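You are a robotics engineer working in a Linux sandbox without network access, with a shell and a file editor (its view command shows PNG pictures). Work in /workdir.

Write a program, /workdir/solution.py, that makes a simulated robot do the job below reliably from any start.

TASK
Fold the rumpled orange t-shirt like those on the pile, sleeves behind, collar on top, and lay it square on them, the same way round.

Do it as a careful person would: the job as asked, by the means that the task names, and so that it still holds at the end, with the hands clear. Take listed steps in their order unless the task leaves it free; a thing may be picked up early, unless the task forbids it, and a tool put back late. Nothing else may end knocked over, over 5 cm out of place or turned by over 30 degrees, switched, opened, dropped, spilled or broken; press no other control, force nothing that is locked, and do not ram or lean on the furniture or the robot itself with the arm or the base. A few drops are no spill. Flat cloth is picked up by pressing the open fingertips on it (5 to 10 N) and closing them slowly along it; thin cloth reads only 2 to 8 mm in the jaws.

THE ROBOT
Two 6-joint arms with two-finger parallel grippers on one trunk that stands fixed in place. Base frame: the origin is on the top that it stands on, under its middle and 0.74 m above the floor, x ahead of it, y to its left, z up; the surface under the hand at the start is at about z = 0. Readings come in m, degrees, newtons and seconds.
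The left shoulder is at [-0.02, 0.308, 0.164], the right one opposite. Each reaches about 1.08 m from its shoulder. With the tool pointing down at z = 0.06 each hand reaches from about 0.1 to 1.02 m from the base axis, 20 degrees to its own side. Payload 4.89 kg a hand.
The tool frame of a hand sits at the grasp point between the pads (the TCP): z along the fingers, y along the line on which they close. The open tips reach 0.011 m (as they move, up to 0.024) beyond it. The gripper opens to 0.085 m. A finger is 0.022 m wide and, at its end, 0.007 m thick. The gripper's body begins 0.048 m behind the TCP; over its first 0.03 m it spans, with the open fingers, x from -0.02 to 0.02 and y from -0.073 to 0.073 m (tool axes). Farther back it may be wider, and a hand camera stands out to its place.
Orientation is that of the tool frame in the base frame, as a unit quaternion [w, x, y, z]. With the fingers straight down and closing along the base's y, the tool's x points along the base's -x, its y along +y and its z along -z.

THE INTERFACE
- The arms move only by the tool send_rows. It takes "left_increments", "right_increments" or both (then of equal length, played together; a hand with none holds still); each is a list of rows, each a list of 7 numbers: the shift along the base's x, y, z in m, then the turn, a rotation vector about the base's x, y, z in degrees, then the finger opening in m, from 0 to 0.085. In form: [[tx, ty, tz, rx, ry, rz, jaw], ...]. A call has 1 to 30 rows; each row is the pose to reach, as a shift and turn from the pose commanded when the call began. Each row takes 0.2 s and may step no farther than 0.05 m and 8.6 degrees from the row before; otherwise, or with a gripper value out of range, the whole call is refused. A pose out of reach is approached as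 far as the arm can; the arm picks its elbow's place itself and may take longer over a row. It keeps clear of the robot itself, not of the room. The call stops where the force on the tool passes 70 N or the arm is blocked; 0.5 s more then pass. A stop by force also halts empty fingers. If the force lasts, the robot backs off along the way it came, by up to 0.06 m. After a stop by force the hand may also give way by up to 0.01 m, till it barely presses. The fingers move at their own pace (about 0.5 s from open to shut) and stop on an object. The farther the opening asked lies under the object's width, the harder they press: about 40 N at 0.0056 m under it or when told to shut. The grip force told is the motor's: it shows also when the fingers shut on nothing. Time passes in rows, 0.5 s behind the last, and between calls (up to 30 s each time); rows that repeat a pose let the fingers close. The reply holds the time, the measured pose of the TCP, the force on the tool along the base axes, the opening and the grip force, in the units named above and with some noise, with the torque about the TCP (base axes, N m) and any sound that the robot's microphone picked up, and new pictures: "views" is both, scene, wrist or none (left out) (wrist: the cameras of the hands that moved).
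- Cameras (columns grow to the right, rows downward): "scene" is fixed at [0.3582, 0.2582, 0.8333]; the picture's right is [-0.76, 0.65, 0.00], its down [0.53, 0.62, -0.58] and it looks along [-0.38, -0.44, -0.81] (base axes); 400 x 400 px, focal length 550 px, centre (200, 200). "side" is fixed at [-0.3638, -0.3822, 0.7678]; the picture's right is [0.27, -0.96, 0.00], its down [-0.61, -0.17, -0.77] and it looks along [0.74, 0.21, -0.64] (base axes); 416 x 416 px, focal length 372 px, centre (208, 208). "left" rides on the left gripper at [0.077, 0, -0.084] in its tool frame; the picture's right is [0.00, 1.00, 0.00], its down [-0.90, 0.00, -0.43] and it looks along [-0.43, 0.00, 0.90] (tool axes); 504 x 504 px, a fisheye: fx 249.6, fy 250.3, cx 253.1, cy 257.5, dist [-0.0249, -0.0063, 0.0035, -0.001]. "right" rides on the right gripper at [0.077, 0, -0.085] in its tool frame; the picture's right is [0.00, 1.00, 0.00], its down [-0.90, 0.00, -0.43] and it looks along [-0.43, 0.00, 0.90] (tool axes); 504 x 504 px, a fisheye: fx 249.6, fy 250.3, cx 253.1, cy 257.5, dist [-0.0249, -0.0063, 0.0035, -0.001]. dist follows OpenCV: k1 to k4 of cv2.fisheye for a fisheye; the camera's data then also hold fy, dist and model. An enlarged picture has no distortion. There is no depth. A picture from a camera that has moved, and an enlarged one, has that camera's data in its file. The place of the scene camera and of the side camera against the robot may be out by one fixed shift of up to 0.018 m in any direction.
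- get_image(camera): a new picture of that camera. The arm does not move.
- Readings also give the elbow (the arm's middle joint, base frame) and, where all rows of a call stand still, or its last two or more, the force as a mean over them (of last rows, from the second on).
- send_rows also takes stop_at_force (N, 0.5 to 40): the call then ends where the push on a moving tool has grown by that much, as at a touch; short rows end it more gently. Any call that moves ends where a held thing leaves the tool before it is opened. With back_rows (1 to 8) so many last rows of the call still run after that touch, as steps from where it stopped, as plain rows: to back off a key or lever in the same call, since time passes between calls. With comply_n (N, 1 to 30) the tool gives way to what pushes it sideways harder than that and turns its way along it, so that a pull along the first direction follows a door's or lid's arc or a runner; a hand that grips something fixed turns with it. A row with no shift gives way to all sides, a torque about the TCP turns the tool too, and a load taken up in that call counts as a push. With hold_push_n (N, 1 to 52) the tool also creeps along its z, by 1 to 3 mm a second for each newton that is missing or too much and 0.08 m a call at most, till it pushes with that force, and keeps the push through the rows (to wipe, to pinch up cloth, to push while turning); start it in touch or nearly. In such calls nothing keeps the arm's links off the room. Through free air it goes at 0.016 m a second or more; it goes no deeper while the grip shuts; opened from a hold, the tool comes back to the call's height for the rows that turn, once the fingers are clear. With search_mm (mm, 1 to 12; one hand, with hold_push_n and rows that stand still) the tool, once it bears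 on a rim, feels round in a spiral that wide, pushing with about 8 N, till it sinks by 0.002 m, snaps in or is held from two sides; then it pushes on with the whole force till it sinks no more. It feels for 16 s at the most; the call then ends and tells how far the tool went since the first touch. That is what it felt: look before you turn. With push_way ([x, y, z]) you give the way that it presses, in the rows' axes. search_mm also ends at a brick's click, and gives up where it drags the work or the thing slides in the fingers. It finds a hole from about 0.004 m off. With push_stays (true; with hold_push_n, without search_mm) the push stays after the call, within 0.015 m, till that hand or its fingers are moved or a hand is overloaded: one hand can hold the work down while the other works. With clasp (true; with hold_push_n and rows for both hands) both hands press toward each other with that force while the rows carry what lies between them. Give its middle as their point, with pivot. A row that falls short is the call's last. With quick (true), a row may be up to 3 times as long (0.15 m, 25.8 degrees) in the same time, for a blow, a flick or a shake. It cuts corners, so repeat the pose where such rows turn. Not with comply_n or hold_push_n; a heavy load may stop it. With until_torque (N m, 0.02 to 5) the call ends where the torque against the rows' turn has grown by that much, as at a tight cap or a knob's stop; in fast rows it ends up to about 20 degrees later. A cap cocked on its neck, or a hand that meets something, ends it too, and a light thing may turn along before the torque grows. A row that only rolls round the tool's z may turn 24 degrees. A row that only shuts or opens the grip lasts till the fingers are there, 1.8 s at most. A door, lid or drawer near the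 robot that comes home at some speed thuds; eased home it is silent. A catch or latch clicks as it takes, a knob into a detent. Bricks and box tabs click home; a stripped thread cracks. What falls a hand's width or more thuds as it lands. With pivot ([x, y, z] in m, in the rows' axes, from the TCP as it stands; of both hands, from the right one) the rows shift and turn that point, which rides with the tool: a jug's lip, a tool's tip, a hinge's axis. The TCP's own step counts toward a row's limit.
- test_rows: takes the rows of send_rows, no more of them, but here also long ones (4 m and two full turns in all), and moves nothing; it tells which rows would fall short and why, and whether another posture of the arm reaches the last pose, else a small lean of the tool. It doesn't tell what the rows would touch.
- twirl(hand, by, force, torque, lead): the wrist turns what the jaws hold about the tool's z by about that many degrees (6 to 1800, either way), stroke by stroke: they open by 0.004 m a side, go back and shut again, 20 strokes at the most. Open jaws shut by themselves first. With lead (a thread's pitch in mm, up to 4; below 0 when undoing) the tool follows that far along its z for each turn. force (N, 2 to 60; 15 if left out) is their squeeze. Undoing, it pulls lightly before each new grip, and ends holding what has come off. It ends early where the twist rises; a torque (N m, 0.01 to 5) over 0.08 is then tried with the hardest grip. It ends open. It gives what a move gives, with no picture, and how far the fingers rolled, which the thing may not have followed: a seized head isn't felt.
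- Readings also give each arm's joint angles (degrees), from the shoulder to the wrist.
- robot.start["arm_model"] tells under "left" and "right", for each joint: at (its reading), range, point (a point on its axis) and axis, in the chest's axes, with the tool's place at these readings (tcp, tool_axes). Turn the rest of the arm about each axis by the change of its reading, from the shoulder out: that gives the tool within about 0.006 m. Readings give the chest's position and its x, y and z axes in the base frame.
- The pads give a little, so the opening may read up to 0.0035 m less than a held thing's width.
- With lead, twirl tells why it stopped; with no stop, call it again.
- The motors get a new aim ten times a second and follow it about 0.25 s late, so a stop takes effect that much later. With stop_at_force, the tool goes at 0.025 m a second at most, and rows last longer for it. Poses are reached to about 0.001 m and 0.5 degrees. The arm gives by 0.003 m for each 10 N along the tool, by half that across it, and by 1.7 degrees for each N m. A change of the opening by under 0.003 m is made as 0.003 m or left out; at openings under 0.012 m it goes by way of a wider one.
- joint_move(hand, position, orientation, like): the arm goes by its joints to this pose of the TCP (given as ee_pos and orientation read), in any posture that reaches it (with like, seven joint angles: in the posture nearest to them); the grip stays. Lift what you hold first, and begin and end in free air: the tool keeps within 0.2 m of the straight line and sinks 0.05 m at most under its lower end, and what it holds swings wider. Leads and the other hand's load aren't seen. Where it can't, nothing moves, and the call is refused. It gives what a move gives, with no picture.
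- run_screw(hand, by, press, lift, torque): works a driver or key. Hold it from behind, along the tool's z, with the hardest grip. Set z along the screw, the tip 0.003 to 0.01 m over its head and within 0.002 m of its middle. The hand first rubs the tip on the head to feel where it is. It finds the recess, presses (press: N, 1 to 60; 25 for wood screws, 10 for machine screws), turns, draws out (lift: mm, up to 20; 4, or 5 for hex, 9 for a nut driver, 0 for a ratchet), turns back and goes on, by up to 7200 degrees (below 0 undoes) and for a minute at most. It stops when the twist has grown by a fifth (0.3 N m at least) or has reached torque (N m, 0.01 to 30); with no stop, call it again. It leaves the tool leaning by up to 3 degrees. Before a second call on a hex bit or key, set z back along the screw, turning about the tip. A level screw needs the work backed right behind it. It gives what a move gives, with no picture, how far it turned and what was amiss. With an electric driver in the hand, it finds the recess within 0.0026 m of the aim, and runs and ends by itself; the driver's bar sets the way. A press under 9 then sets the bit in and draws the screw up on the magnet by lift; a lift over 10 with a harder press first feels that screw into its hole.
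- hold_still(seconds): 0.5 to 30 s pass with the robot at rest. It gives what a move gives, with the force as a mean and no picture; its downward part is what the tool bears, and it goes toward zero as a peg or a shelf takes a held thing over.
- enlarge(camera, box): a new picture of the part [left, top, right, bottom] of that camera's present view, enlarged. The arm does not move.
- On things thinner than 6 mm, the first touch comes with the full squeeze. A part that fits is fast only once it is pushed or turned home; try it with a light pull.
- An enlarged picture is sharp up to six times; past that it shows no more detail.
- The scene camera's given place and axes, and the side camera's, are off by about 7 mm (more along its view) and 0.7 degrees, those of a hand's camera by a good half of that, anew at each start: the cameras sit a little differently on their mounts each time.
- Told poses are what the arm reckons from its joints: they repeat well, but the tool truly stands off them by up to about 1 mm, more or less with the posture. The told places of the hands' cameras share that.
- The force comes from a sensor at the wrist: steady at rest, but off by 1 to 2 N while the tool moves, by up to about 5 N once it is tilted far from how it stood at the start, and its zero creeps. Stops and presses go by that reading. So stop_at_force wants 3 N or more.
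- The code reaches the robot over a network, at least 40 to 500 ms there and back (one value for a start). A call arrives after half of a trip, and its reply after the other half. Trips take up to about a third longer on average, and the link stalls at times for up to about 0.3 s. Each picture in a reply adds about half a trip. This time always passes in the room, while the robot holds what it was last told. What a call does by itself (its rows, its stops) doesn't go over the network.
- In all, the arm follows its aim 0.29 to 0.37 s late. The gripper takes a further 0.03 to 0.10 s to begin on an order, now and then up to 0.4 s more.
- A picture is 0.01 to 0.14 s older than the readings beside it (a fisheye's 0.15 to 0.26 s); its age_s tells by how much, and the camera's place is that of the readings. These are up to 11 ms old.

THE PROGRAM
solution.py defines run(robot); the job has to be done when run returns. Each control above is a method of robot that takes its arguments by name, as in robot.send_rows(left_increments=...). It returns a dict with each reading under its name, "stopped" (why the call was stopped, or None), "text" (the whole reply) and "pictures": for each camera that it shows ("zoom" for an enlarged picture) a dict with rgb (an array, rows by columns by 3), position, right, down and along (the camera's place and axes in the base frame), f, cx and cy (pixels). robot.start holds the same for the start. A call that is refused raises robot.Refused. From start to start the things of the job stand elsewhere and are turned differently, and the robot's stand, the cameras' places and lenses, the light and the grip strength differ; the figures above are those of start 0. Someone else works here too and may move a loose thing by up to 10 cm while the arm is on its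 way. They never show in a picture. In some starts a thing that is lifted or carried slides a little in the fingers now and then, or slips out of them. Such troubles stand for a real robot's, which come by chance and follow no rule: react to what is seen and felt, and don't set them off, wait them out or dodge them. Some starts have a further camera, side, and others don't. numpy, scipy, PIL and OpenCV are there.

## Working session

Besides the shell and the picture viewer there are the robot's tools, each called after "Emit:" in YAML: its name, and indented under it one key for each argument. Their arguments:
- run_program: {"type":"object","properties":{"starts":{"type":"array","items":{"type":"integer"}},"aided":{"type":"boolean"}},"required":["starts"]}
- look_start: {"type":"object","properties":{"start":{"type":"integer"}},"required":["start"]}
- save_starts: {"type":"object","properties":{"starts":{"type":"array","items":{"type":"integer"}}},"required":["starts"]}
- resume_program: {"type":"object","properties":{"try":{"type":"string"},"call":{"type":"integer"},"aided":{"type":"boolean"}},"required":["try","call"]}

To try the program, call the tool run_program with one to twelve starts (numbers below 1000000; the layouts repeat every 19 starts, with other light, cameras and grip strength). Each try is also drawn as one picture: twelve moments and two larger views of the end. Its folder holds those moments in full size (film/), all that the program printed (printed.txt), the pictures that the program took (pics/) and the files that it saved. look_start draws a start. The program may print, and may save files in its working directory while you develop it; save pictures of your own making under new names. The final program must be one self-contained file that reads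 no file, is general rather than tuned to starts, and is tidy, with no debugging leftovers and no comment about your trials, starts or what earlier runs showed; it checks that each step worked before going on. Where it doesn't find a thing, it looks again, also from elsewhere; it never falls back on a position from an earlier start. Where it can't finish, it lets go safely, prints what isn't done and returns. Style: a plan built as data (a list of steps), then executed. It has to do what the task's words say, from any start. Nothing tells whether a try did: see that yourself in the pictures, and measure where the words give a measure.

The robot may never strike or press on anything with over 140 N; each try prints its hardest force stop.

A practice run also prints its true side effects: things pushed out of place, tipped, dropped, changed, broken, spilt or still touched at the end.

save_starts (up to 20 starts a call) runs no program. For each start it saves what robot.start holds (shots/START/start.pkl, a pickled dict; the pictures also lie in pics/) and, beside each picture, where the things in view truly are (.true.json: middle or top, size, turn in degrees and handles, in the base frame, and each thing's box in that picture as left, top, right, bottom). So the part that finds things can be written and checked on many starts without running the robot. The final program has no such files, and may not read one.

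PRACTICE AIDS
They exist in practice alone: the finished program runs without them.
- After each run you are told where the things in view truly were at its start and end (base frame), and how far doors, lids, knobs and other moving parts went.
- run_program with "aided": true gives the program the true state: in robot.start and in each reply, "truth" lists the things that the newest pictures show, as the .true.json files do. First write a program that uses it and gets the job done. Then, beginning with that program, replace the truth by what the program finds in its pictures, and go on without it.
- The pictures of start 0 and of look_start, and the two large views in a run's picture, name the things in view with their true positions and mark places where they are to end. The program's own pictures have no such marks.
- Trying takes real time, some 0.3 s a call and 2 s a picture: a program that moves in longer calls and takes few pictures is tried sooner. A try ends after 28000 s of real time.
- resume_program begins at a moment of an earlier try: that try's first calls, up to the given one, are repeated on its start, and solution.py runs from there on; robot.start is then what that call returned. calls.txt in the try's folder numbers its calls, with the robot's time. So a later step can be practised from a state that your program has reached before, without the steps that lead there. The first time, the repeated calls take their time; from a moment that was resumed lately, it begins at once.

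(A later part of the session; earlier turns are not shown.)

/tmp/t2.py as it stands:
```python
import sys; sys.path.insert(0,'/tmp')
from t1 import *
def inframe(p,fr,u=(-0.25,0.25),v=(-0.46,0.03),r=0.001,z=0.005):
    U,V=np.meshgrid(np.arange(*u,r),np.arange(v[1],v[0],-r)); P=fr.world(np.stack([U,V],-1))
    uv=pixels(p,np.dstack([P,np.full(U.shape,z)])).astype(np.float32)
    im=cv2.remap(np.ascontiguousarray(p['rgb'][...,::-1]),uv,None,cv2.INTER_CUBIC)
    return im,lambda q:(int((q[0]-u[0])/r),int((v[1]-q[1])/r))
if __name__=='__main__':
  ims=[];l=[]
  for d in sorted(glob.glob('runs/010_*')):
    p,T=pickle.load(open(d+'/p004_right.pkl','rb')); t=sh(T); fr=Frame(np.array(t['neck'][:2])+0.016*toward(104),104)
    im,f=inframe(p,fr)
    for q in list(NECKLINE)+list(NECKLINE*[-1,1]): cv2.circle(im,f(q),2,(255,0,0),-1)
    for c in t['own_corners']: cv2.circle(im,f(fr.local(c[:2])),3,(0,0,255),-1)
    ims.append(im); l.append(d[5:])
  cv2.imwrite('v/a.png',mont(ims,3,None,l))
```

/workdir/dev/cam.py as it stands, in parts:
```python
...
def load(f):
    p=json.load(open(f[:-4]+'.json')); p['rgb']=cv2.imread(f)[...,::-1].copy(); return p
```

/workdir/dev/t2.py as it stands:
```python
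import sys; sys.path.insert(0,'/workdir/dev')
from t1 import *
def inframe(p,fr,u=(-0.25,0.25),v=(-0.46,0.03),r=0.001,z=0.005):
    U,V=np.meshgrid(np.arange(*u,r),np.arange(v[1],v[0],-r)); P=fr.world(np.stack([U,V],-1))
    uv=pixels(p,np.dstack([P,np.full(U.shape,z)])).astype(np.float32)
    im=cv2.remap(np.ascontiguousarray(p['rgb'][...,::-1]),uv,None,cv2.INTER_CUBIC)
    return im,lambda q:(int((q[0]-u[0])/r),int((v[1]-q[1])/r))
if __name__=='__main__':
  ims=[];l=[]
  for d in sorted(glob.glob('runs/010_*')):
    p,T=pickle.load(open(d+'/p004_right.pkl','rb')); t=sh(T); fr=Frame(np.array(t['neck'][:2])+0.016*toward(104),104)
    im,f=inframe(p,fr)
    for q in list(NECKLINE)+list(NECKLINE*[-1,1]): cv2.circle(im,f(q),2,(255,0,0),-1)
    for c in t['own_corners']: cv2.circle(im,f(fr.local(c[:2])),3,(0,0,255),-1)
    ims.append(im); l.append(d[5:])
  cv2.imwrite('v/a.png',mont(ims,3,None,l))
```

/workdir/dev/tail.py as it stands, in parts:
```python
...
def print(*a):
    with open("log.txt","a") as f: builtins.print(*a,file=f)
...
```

View /workdir/v/a.png

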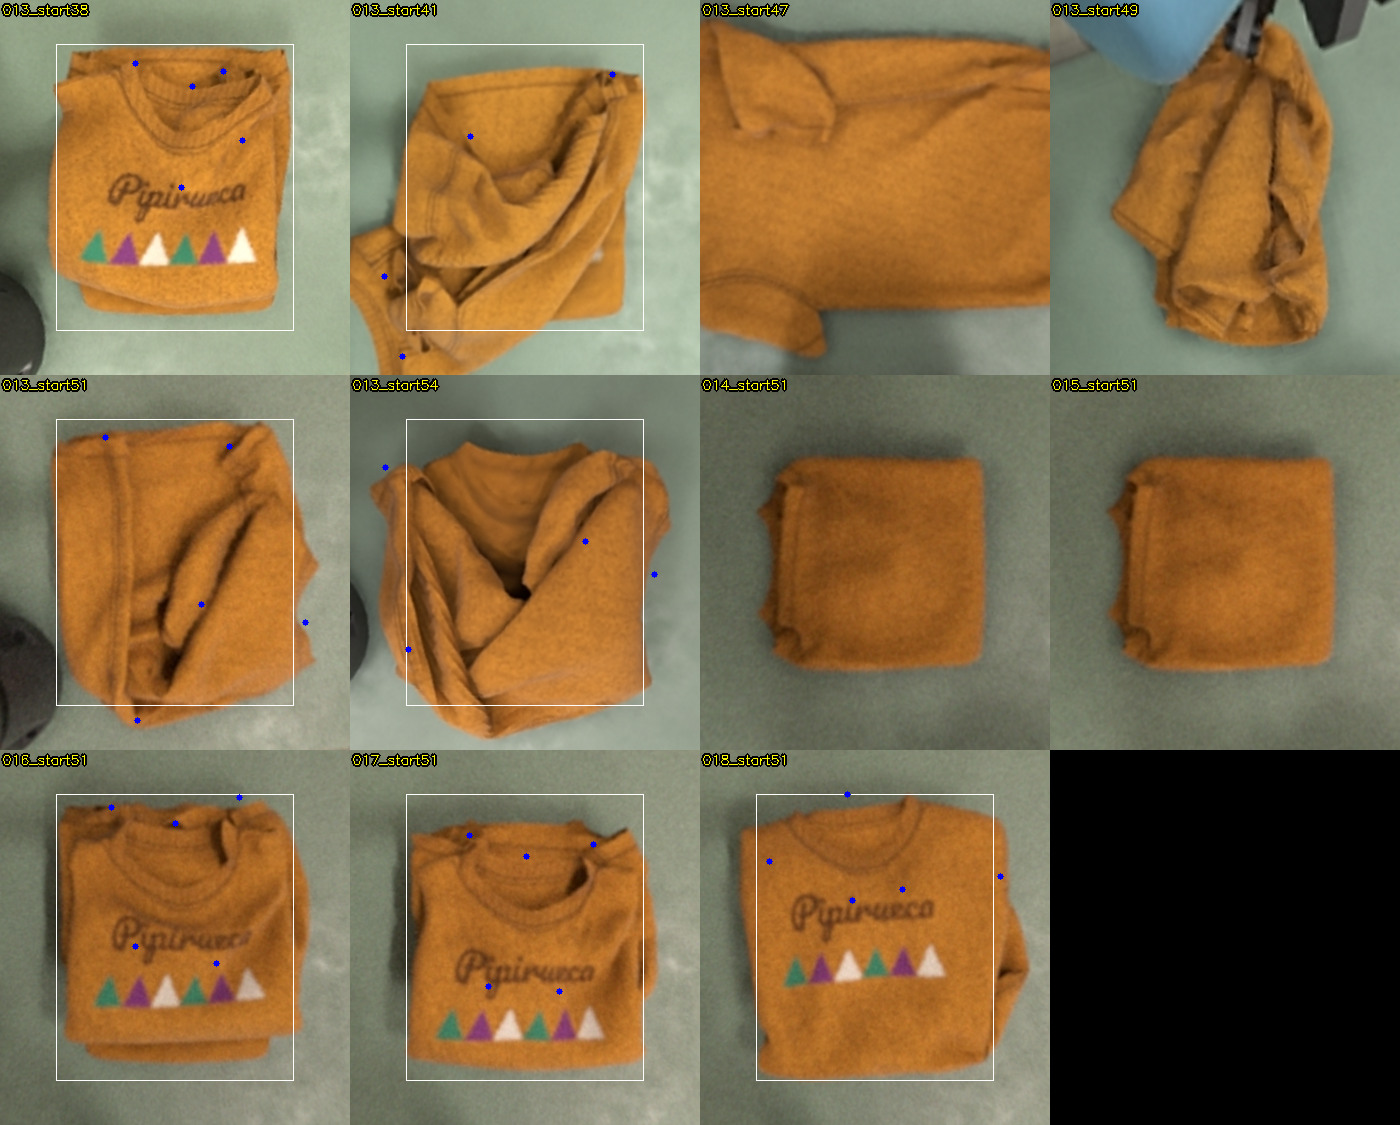

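```bash
cd /workdir; ls runs/017_start51/pics runs/016_start51/pics | tr '\n' ' '; python3 - <<'EOF'
import cv2,glob,numpy as np
ims=[]
for r in ('016','017'):
    fs=sorted(glob.glob(f'runs/{r}_start51/pics/*right.png'))[-4:]
    ims.append(np.hstack([cv2.resize(cv2.imread(f)[60:400,80:420],(400,400),interpolation=cv2.INTER_CUBIC) for f in fs]))
cv2.imwrite('v/a.png',np.vstack(ims))
EOF
python3 - <<'EOF'
import pickle,glob
p,T=pickle.load(open(sorted(glob.glob('/workdir/runs/023_start83/p*right.pkl'))[-1],'rb'))
for t in T: print(t)
EOF
```

```text
runs/016_start51/pics: 091_right.json 091_right.png 093_right.json 093_right.png 098_left.json 098_left.png 099_right.json 099_right.png 101_left.json 101_left.png 102_right.json 102_right.png 104_side.json 104_side.png 105_scene.json 105_scene.png 107_left.json 107_left.png 108_right.json 108_right.png 113_right.json 113_right.png  runs/017_start51/pics: 091_right.json 091_right.png 093_right.json 093_right.png 101_left.json 101_left.png 102_right.json 102_right.png 104_left.json 104_left.png 105_right.json 105_right.png 107_left.json 107_left.png 108_right.json 108_right.png 110_left.json 110_left.png 111_right.json 111_right.png 115_right.json 115_right.png {'name': 'orange t-shirt', 'centre': [0.048, -0.639, 0.077], 'corners': [[0.159, -0.737, 0.064], [0.159, -0.549, 0.068], [-0.05, -0.558, 0.068], [-0.048, -0.72, 0.087]], 'top_z': 0.099, 'own_corners': [[0.133, -0.565, 0.064], [0.116, -0.698, 0.073], [0.075, -0.693, 0.073], [0.078, -0.66, 0.086]], 'lies_open': 0.29, 'neck': [0.168, -0.649, 0.064]}
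{'name': 'folded orange t-shirt', 'centre': [0.06, -0.64, 0.052], 'size': [0.189, 0.229, 0.021], 'yaw': -90.0, 'tilt': 0, 'foot_top_z': [0.042, 0.062]}
{'name': 'folded orange t-shirt', 'centre': [0.071, -0.639, 0.031], 'size': [0.189, 0.229, 0.021], 'yaw': -90.0, 'tilt': 0, 'foot_top_z': [0.018, 0.043]}
{'name': 'folded orange t-shirt', 'centre': [0.068, -0.638, 0.01], 'size': [0.189, 0.229, 0.021], 'yaw': -90.0, 'tilt': 0, 'foot_top_z': [-0.002, 0.022]}
{'name': 'yellow plug', 'centre': [0.164, 0.13, 0.008], 'size': [0.018, 0.016, 0.05], 'yaw': -90.0, 'tilt': 90, 'foot_top_z': [0.0, 0.016]}
{'name': 'white plug', 'centre': [0.166, 0.174, 0.008], 'size': [0.018, 0.016, 0.055], 'yaw': -90.0, 'tilt': 90, 'foot_top_z': [0.0, 0.016]}
{'name': 'yellow plug', 'centre': [0.164, 0.022, 0.008], 'size': [0.018, 0.016, 0.05], 'yaw': -90.0, 'tilt': 90, 'foot_top_z': [0.0, 0.016]}
{'name': 'wiring chart', 'centre': [0.497, 0.38, 0.133], 'size': [0.42, 0.183, 0.265], 'yaw': -90.0, 'tilt': 0, 'foot_top_z': [0.0, 0.265]}
{'name': 'yellow lead', 'centre': [0.13, 0.076, 0.003], 'corners': [[0.098, 0.027, 0.004], [0.14, 0.022, 0.008], [0.14, 0.13, 0.008], [0.098, 0.125, 0.004]], 'top_z': 0.008}
{'name': 'white plug', 'centre': [0.166, 0.282, 0.008], 'size': [0.018, 0.016, 0.055], 'yaw': -90.0, 'tilt': 90, 'foot_top_z': [0.0, 0.016]}
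{'name': 'white lead', 'centre': [0.13, 0.229, 0.003], 'corners': [[0.099, 0.18, 0.004], [0.14, 0.174, 0.008], [0.182, 0.24, 0.002], [0.098, 0.278, 0.004]], 'top_z': 0.008}
```

View /workdir/v/a.png

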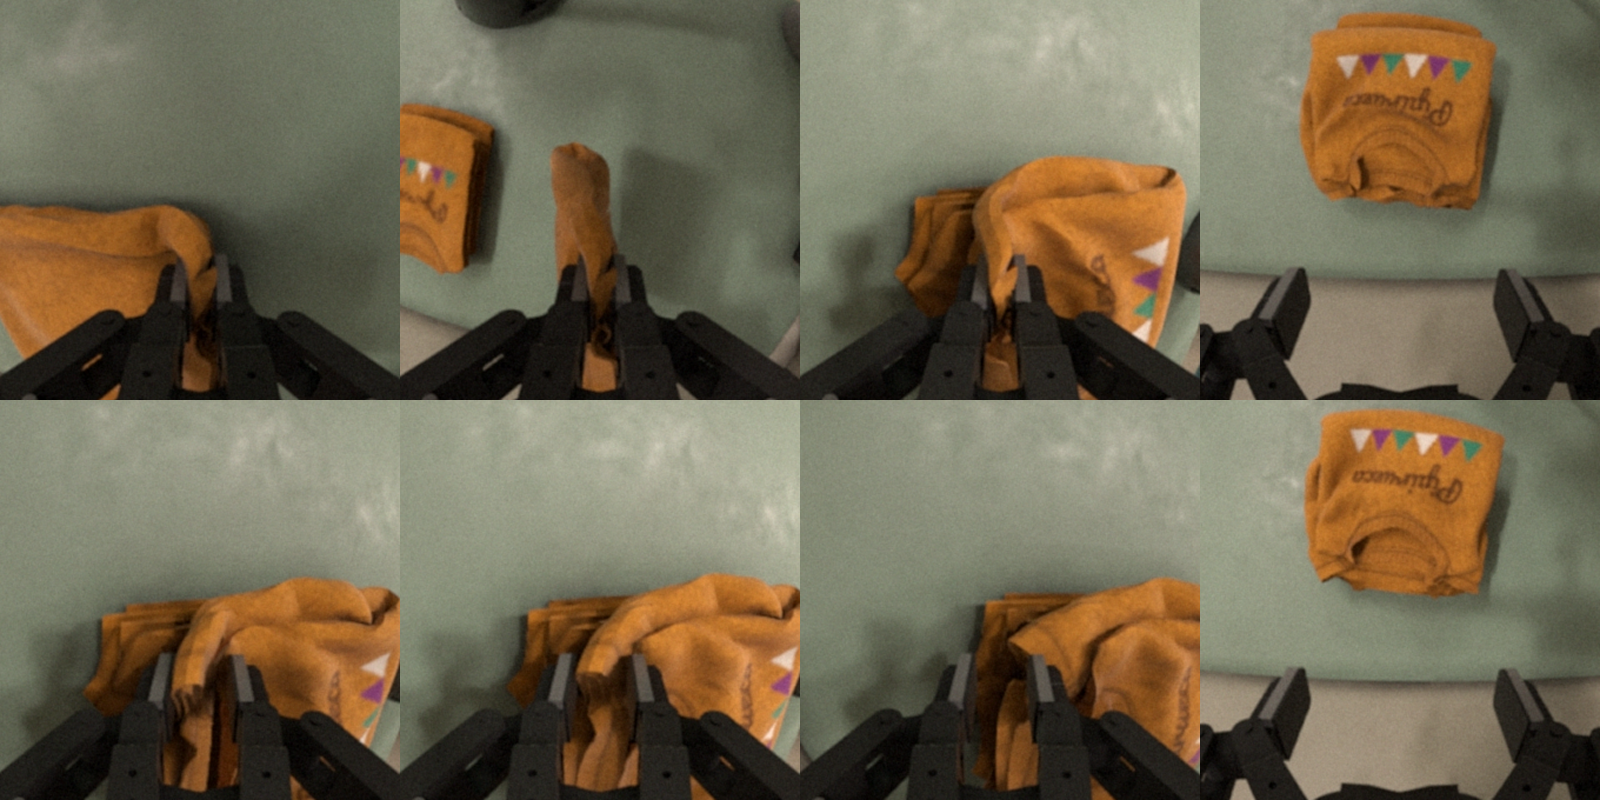

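```bash
cd /workdir; python3 - <<'EOF'
import pickle,glob
for d in glob.glob('runs/01[4678]_*')+['runs/013_start38']+[f'runs/023_start{k}' for k in (76,77,83,84,87,91,92)]:
    out=[]
    for f in sorted(glob.glob(d+'/p*right.pkl'))[-7:]:
        p,T=pickle.load(open(f,'rb'))
        for t in T or []:
            if t['name']=='orange t-shirt': out.append((t['top_z'],t['lies_open']))
    print(d[5:],out)
EOF
grep -h "MARK 6" runs/023_start{76,77,83,84,87,91,92}/log.txt | tr '\n' ' '; python3 show.py 023 2:8 0.0024 76,77,83,84,87,92
```

```text
018_start51 [(0.045, 0.29), (0.094, 0.35)]
017_start51 [(0.045, 0.29), (0.106, 0.29)]
014_start51 [(0.045, 0.29)]
016_start51 [(0.045, 0.29), (0.106, 0.29)]
013_start38 [(0.031, 0.71), (0.036, 0.52), (0.042, 0.29), (0.042, 0.29), (0.042, 0.29), (0.122, 0.26), (0.11, 0.27)]
023_start76 [(0.058, 0.26), (0.058, 0.26), (0.058, 0.26), (0.058, 0.26), (0.102, 0.33), (0.101, 0.33), (0.101, 0.33)]
023_start77 [(0.045, 0.26), (0.045, 0.26), (0.045, 0.26), (0.045, 0.26), (0.094, 0.34), (0.102, 0.34), (0.102, 0.34)]
023_start83 [(0.044, 0.25), (0.044, 0.25), (0.044, 0.25), (0.044, 0.25), (0.099, 0.29), (0.099, 0.29), (0.099, 0.29)]
023_start84 [(0.039, 0.28), (0.039, 0.28), (0.039, 0.28), (0.039, 0.28), (0.091, 0.35), (0.092, 0.34), (0.092, 0.35)]
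023_start87 [(0.045, 0.25), (0.045, 0.25), (0.045, 0.25), (0.104, 0.28), (0.104, 0.28), (0.104, 0.28), (0.104, 0.28)]
023_start91 [(0.037, 0.26), (0.037, 0.26), (0.037, 0.26), (0.096, 0.34), (0.096, 0.35), (0.096, 0.34), (0.096, 0.34)]
023_start92 [(0.039, 0.24), (0.039, 0.24), (0.039, 0.24), (0.039, 0.24), (0.039, 0.24), (0.099, 0.31), (0.099, 0.31)]
MARK 6 call 71 MARK 6 call 71 MARK 6 call 74 MARK 6 call 73 MARK 6 call 82 MARK 6 call 72 MARK 6 call 73 
```

View /workdir/v/a.png

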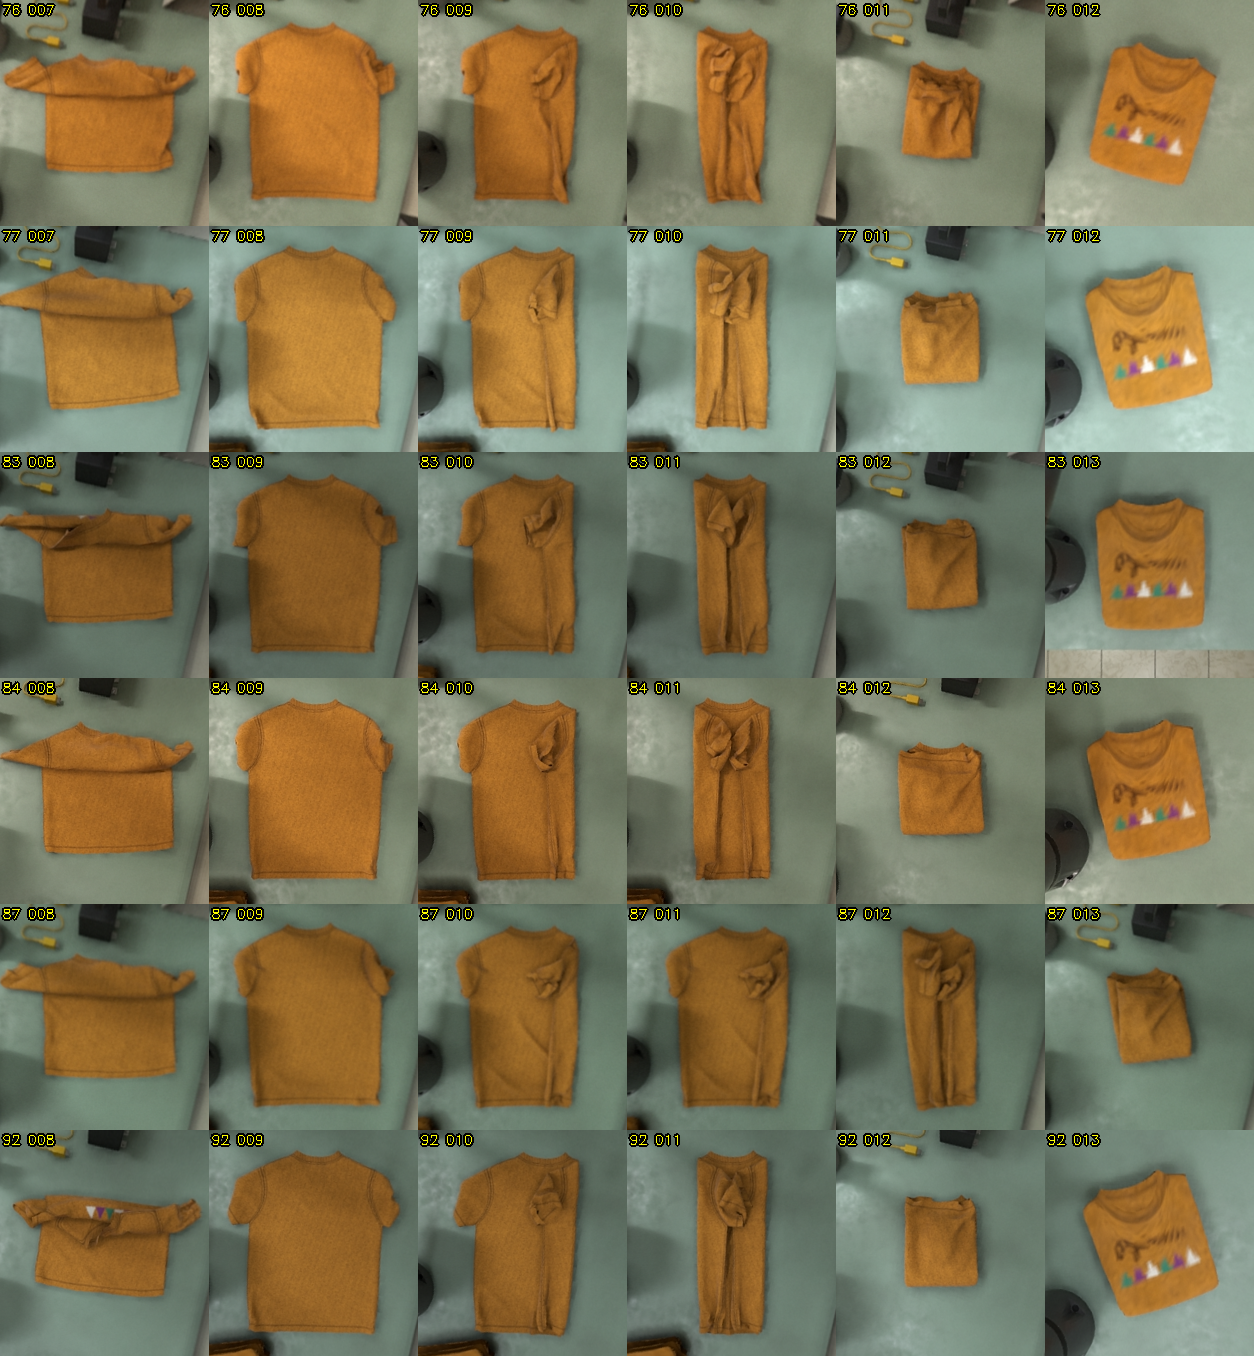

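```bash
cd /workdir; python3 show.py 023 0:3 0.0026 81,89,93,84,90,79; for s in 81 93; do echo == $s; sed -n '/SURVEYED/,$p' runs/023_start$s/log.txt | grep '^#' | head -16 | cut -c1-190; done; echo; tail -n 42 runs/023_start90/log.txt | grep '^#\|clear' | tail -4 | cut -c1-200;  tail -n 42 runs/023_start79/log.txt | grep '^#\|clear' | tail -4| cut -c1-200
```

```text
== 81
#11 t=18.3 real=7 cpu=0.3 n=22 L [0.338, 0.12, 0.322] F[0.3, 0.0, 0.7] w0.0852 g0.1 R [0.297, -0.17, 0.372] F[0.2, 0.2, 0.1] w0.0852 g0.1 
#12 pic 6 right
#13 t=22.1 real=5 cpu=0.2 n=13 R [0.378, -0.76, 0.243] F[-0.2, 0.6, 0.5] w0.0852 g0.0 
#14 t=25.2 real=15 cpu=0.2 n=11 L [0.218, -0.166, 0.03] F[0.4, 0.1, 0.6] w0.04 g0.1 
#15 t=26.6 real=32 cpu=0.0 n=3 L [0.219, -0.166, 0.027] F[0.1, 0.7, 2.8] w0.04 g0.1 
#16 t=28.8 real=55 cpu=0.0 n=1 L [0.219, -0.166, 0.028] F[-0.1, 0.6, 5.7] w0.0048 g26.4 
#17 t=35.4 real=129 cpu=0.1 n=29 L [0.521, -0.366, 0.069] F[-0.4, 0.0, 0.7] w0.0048 g26.1 
#18 t=38.6 real=49 cpu=0.0 n=12 R [0.277, -0.241, 0.372] F[0.3, 0.8, 0.8] w0.0852 g0.0 
#19 pic 7 right
#20 t=42.0 real=47 cpu=0.4 n=10 R [0.226, -0.121, 0.03] F[0.7, -0.3, 0.3] w0.0404 g0.1 
#21 t=43.4 real=22 cpu=0.0 n=3 R [0.227, -0.121, 0.026] F[0.4, 0.3, 1.5] w0.0404 g0.1 
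#22 t=44.6 real=20 cpu=0.0 n=1 R [0.227, -0.121, 0.027] F[1.0, -1.2, 4.9] w0.0024 g26.4 
#23 t=47.6 real=46 cpu=0.1 n=11 L [0.536, -0.269, 0.379] F[-1.5, -0.1, -0.5] w0.0048 g26.6 R [0.171, -0.374, 0.379] F[1.1, -0.1, 0.3] w0.0024 g26.6 
#24 t=50.2 real=31 cpu=0.0 n=1 R [0.128, -0.385, 0.38] F[3.1, 0.4, 0.2] w0.0024 g26.8 
#25 t=53.4 real=48 cpu=0.1 n=12 L [0.492, -0.002, 0.037] F[-1.7, 0.5, 0.1] w0.0048 g26.9 R [0.068, -0.098, 0.037] F[1.2, 0.1, 0.0] w0.0024 g26.8 
#26 t=54.8 real=19 cpu=0.0 n=1 L [0.492, -0.002, 0.037] F[-0.5, 0.6, -0.2] w0.0396 g0.1 R [0.068, -0.098, 0.037] F[0.2, 0.1, 0.2] w0.0404 g0.0 
== 93
#9 t=17.0 real=8 cpu=0.3 n=22 L [0.39, 0.12, 0.322] F[0.2, -0.4, 0.1] w0.0853 g0.0 R [0.297, -0.17, 0.372] F[0.1, -0.3, 0.5] w0.0853 g0.0 
#10 pic 5 right
#11 t=21.2 real=5 cpu=0.2 n=14 R [0.43, -0.761, 0.243] F[1.0, 0.5, 0.7] w0.0853 g0.1 
#12 t=23.9 real=19 cpu=0.1 n=9 L [0.325, -0.008, 0.031] F[0.0, 0.2, 0.4] w0.04 g0.1 
#13 t=25.3 real=33 cpu=0.0 n=3 L [0.325, -0.008, 0.026] F[-0.2, -0.1, 3.7] w0.0403 g0.7 
#14 t=27.6 real=62 cpu=0.0 n=1 L [0.326, -0.009, 0.028] F[-0.5, -0.2, 5.4] w0.005 g28.8 
#15 t=34.1 real=144 cpu=0.1 n=28 L [0.573, -0.366, 0.069] F[0.0, 0.5, -0.8] w0.0047 g29.0 
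#16 t=37.5 real=51 cpu=0.1 n=12 R [0.276, -0.24, 0.372] F[0.0, 0.2, 0.1] w0.0853 g0.1 
#17 pic 6 right
#18 t=40.8 real=43 cpu=0.4 n=9 R [0.264, -0.154, 0.031] F[0.5, 0.4, 1.1] w0.04 g0.0 
#19 t=42.2 real=18 cpu=0.0 n=3 R [0.263, -0.154, 0.029] F[0.4, 0.1, 1.8] w0.04 g0.1 
#20 t=43.6 real=20 cpu=0.0 n=1 R [0.263, -0.154, 0.029] F[0.3, 0.1, 1.8] w0.0 g23.1 

#41 t=95.7 real=14 cpu=0.0 n=4 L [0.256, -0.167, 0.116] F[0.9, -0.8, -0.2] w0.0305 g0.0 R [0.38, -0.438, 0.106] F[0.9, -0.6, 1.1] w0.0305 g0.1 
#42 t=98.3 real=7 cpu=0.1 n=9 L [0.338, 0.12, 0.322] F[-0.3, -0.7, 0.1] w0.0852 g0.0 R [0.375, -0.259, 0.372] F[-0.2, -0.1, -0.2] w0.0852 g0.0 
#43 pic 9 right
#44 t=103.4 real=11 cpu=0.8 n=17 L [0.128, -0.164, 0.03] F[1.2, -1.5, 3.2] w0.03 g0.0 R [0.24, -0.463, 0.042] F[0.5, 0.8, 0.4] w0.0305 g0.1 
#54 t=133.5 real=13 cpu=0.8 n=20 L [0.442, -0.427, 0.034] F[-0.2, 0.4, 0.3] w0.0365 g0.0 R [0.323, -0.463, 0.034] F[-0.4, -0.1, 0.4] w0.0365 g0.1 
#55 t=135.4 real=26 cpu=0.0 n=5 L [0.442, -0.427, 0.029] F[-0.2, 0.7, 5.1] w0.0365 g0.6 R [0.323, -0.464, 0.028] F[-1.3, -0.1, 4.2] w0.0365 g0.3 
#56 t=136.7 real=19 cpu=0.0 n=1 L [0.441, -0.427, 0.029] F[-1.3, 1.1, 5.4] w0.0012 g19.4 R [0.324, -0.463, 0.029] F[0.8, 1.1, 5.7] w0.0043 g20.1 
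#57 t=139.8 real=51 cpu=0.1 n=16 L [0.376, -0.186, 0.103] F[0.0, 1.1, 0.5] w0.0 g16.5 R [0.253, -0.219, 0.105] F[-0.7, -0.1, -0.8] w0.0041 g19.7 stopped in row 10 (left hand): the held thing left the 
```

View /workdir/v/a.png

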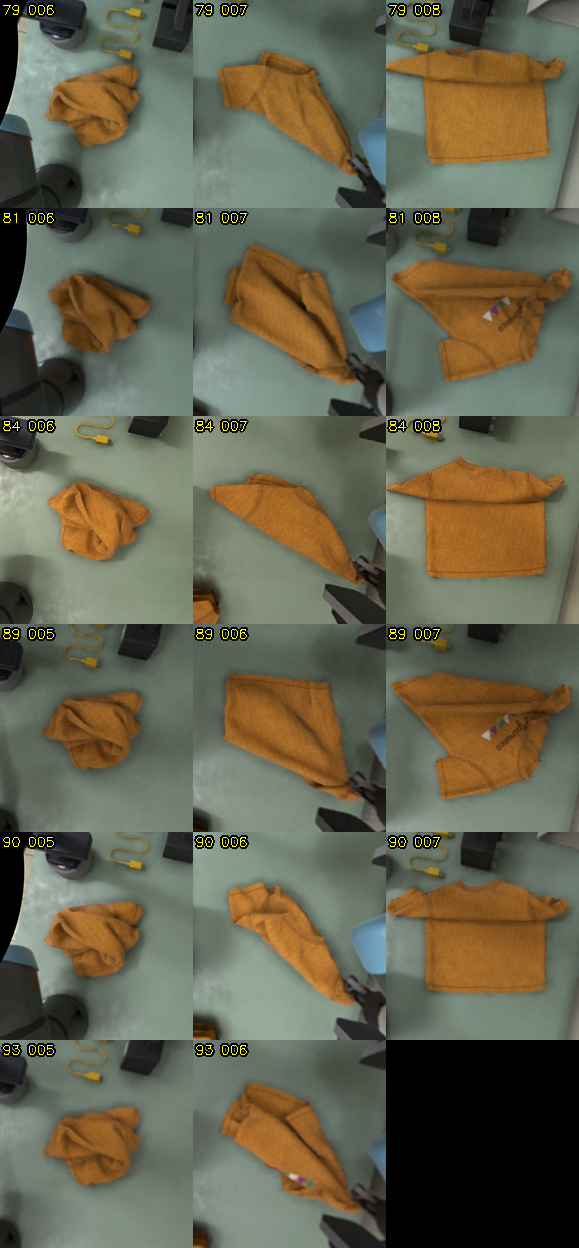

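```bash
cd /workdir; ls; wc -l src/*.py; cat src/a_head.py src/b_arm.py
```

```text
dev
fin.py
grid.py
last.sh
mk.sh
mont.py
pics
pv.py
runs
shots
show.py
solution.py
src
src_v1
start0
states
v
   39 src/a_head.py
  108 src/b_arm.py
  290 src/c_move.py
  204 src/d_see.py
  377 src/e_job.py
   24 src/f_plan.py
 1042 total
"""Fold the rumpled orange t-shirt like those on the pile and lay it square on top of them.

Lengths are in metres and angles in degrees, in the robot's base frame.
"""
from dataclasses import dataclass, field, replace
from itertools import combinations, permutations, product

import cv2
import numpy as np
from scipy import ndimage
from scipy.optimize import least_squares
from scipy.spatial.transform import Rotation

HANDS = ("left", "right")


class Setback(Exception):
    """A step did not turn out as it should."""


def unit(v):
    return np.asarray(v, float) / np.linalg.norm(v)


def heading(v):
    return float(np.degrees(np.arctan2(v[1], v[0])))


def toward(angle):
    return np.array([np.cos(np.radians(angle)), np.sin(np.radians(angle))])


def nearest_turn(angle, reference, period=360):
    return (angle - reference + period / 2) % period - period / 2 + reference


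def at(xy, z):
    return np.array([xy[0], xy[1], z], float)


# ---------------------------------------------------------------- the arms' shape

SHOULDER = np.array([0.06, -0.42, 0.164])    # of the right arm; the left one is its mirror image
UPPER_ARM, FOREARM = 0.425, 0.392
TIP = 0.0225                                 # from the TCP to the fingertips
UP = np.array([0.0, 0.0, 1.0])
LINKS = ("base", "shoulder", "upper", "elbow", "fore", "wrist1", "wrist2",
         "hand", "knuckles", "camera", "box", "fingers")
RADII = np.array([0.072, 0.062, 0.055, 0.062, 0.048, 0.052, 0.048, 0.042, 0.022, 0.03, 0.025, 0.012])
GUARD_RADII = np.array([0.076, 0.07, 0.081, 0.094, 0.052, 0.057, 0.047, 0.046, 0.025, 0.025, 0.026, 0.033])
OWN_GAPS = np.array([[0.145, 0.145, 0.14, 0.14, 0.106, 0.105, 0.125, 0.128],      # from the base, shoulder and upper arm
                     [0.14, 0.14, 0.13, 0.129, 0.088, 0.083, 0.1, 0.108],         # to the forearm and all after it
                     [0.0, 0.142, 0.121, 0.132, 0.111, 0.102, 0.111, 0.118]])
MAST = np.array([[[0, 0, 0], [0, 0, 0.07]], [[-0.08, 0, 0.1], [0.045, 0, 0.1]], [[0, 0, 0.1], [-0.12, 0, 0.9]]])
MAST_RADII = np.array([0.045, 0.032, 0.025])


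def base_of(hand):
    return SHOULDER[:2] * [1, -1 if hand == "left" else 1]


def attitude(yaw, lean):
    """Tool orientations: fingers down, turned by yaw, then leant toward the level vector lean (its length the angle)."""
    yaw, lean = np.atleast_1d(yaw), np.atleast_2d(lean)
    tilt = Rotation.from_rotvec(np.c_[lean[:, 1], -lean[:, 0], np.zeros(len(lean))], degrees=True)
    return tilt * Rotation.from_rotvec(np.outer(yaw, UP), degrees=True) * Rotation.from_quat([0, 1, 0, 0])


def arm_shape(hand, tips, yaws, leans):
    """The links' centre lines (poses, links, 2, 3), the room left to the joints' limits and the arm's heading."""
    mirror = np.array([1, -1 if hand == "left" else 1, 1])
    axes = attitude(yaws, leans).as_matrix()
    x, y, z = (axes[:, :, k] * mirror for k in range(3))
    tcp = tips * mirror - TIP * z
    wrist = tcp - 0.242 * z
    radius = np.linalg.norm((wrist - SHOULDER)[:, :2], axis=1)
    swing = np.arctan2(*(wrist - SHOULDER)[:, 1::-1].T) - np.arcsin(np.minimum(0.134 / radius, 1))
    ahead = np.c_[np.cos(swing), np.sin(swing), 0 * swing]
    aside = np.cross(UP, ahead)
    bend = np.cross(z, aside)
    bend /= np.linalg.norm(bend, axis=1, keepdims=True)
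    fifth = wrist - 0.1 * bend
    fourth = fifth - 0.127 * aside
    out, rise = ((fourth - SHOULDER) * ahead).sum(1), fourth[:, 2] - SHOULDER[2]
    reach = np.hypot(out, rise)
    knee = np.arccos(np.clip((reach ** 2 - UPPER_ARM ** 2 - FOREARM ** 2) / (2 * UPPER_ARM * FOREARM), -1, 1))
    lift = np.arctan2(out, rise) - np.arctan2(FOREARM * np.sin(knee), UPPER_ARM + FOREARM * np.cos(knee))
    root = SHOULDER + 0 * ahead
    elbow = root + UPPER_ARM * (np.sin(lift)[:, None] * ahead + np.cos(lift)[:, None] * UP)
    box = tcp - 0.1 * z - 0.045 * x
    lines = np.array([(root * [1, 1, 0], root), (root, root + 0.16 * aside),
                      (root + 0.138 * aside, elbow + 0.138 * aside), (elbow + 0.16 * aside, elbow - 0.01 * aside),
                      (elbow + 0.007 * aside, fourth), (fourth - 0.02 * aside, fifth), (fifth - 0.02 * bend, wrist),
                      (wrist - 0.02 * z, tcp - 0.075 * z), (tcp - 0.06 * z + 0.05 * y, tcp - 0.06 * z - 0.05 * y),
                      (tcp - 0.11 * z + 0.03 * x, tcp - 0.09 * z + 0.085 * x), (box, box),
                      (tcp - 0.075 * z, tcp + 0.012 * z)]).transpose(2, 0, 1, 3)
    swing = np.degrees(swing) * mirror[1]
    roll = np.degrees(np.arctan2(-(x * np.cross(z, bend)).sum(1), -(x * bend).sum(1))) * mirror[1]
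    roll = np.abs(nearest_turn(roll, swing - yaws))
    room = np.min([radius - 0.15, UPPER_ARM + FOREARM - 0.004 - reach, reach - 0.12, (172 - roll) / 400], axis=0)
    return lines * mirror, room, swing


def gap(one, other):
    """The distance between line segments (..., 2, 3)."""
    u, v = one[..., 1, :] - one[..., 0, :], other[..., 1, :] - other[..., 0, :]
    w = one[..., 0, :] - other[..., 0, :]
    uu, uv, vv, uw, vw = (np.einsum("...k,...k", a, b) for a, b in ((u, u), (u, v), (v, v), (u, w), (v, w)))
    s = np.clip((uv * vw - vv * uw) / (uu * vv - uv * uv + 1e-12), 0, 1)
    t = np.clip((uv * s + vw) / (vv + 1e-12), 0, 1)
    s = np.clip((uv * t - uw) / (uu + 1e-12), 0, 1)
    apart = w + s[..., None] * u - t[..., None] * v
    return np.sqrt(np.einsum("...k,...k", apart, apart))


@dataclass
class Room:
    """What the arms must keep off: the wall ahead, and boxes (middle, heading, half sizes) on the table."""
    wall: float = np.inf
    boxes: dict = field(default_factory=dict)
    caution: float = 0.0

    def height_at(self, spot):
        return max([0.0] + [half[2] for middle, turn, half in self.boxes.values()
                            if (np.abs(np.array([toward(turn), toward(turn + 90)]) @ (spot - middle)) < half[:2] + 0.04).all()])

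    def clearance(self, hand, tips, yaws, leans, other):
        """How much room each pose leaves; other holds the other arm's lines at each pose."""
        lines, room, _ = arm_shape(hand, tips, yaws, leans)
        outer = LINKS.index("fore")
        margins = [room, (gap(lines[:, :3, None], lines[:, None, outer:]) - OWN_GAPS).min((1, 2))]
        margins.append((gap(lines[:, outer:, None], MAST) - RADII[outer:, None] - MAST_RADII).min((1, 2)) - 0.015 - self.caution)
        few = slice(None, None, 1 + len(lines) // 120)
        spare = gap(lines[few, :, None], other[few, None]).min(0) - GUARD_RADII[:, None] - GUARD_RADII
        mine, theirs = np.nonzero(spare < max(0.2, spare.min() + 0.01))
        margins.append((gap(lines[:, mine], other[:, theirs]) - GUARD_RADII[mine] - GUARD_RADII[theirs]).min(1))
        margins.append((self.wall - lines[..., 0].max(2) - RADII).min(1) - 0.012)
        margins.append((lines[:, outer:-1, :, 2].min(2) - RADII[outer:-1]).min(1) - 0.005)
        ends = np.concatenate([lines[:, outer:-1], lines[:, outer:-1].mean(2, keepdims=True)], 2)
        for middle, turn, half in self.boxes.values():
            shift = ends[..., :2] - middle
            beyond = np.stack([np.abs(shift @ toward(turn)), np.abs(shift @ toward(turn + 90)), ends[..., 2]], -1) - half
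            distance = np.linalg.norm(np.maximum(beyond, 0), axis=-1) + np.minimum(beyond.max(-1), 0)
            margins.append((distance.min(2) - RADII[outer:-1]).min(1) - 0.005 - self.caution)
        self.margins = margins  # DEV
        return np.min(margins, axis=0)
```

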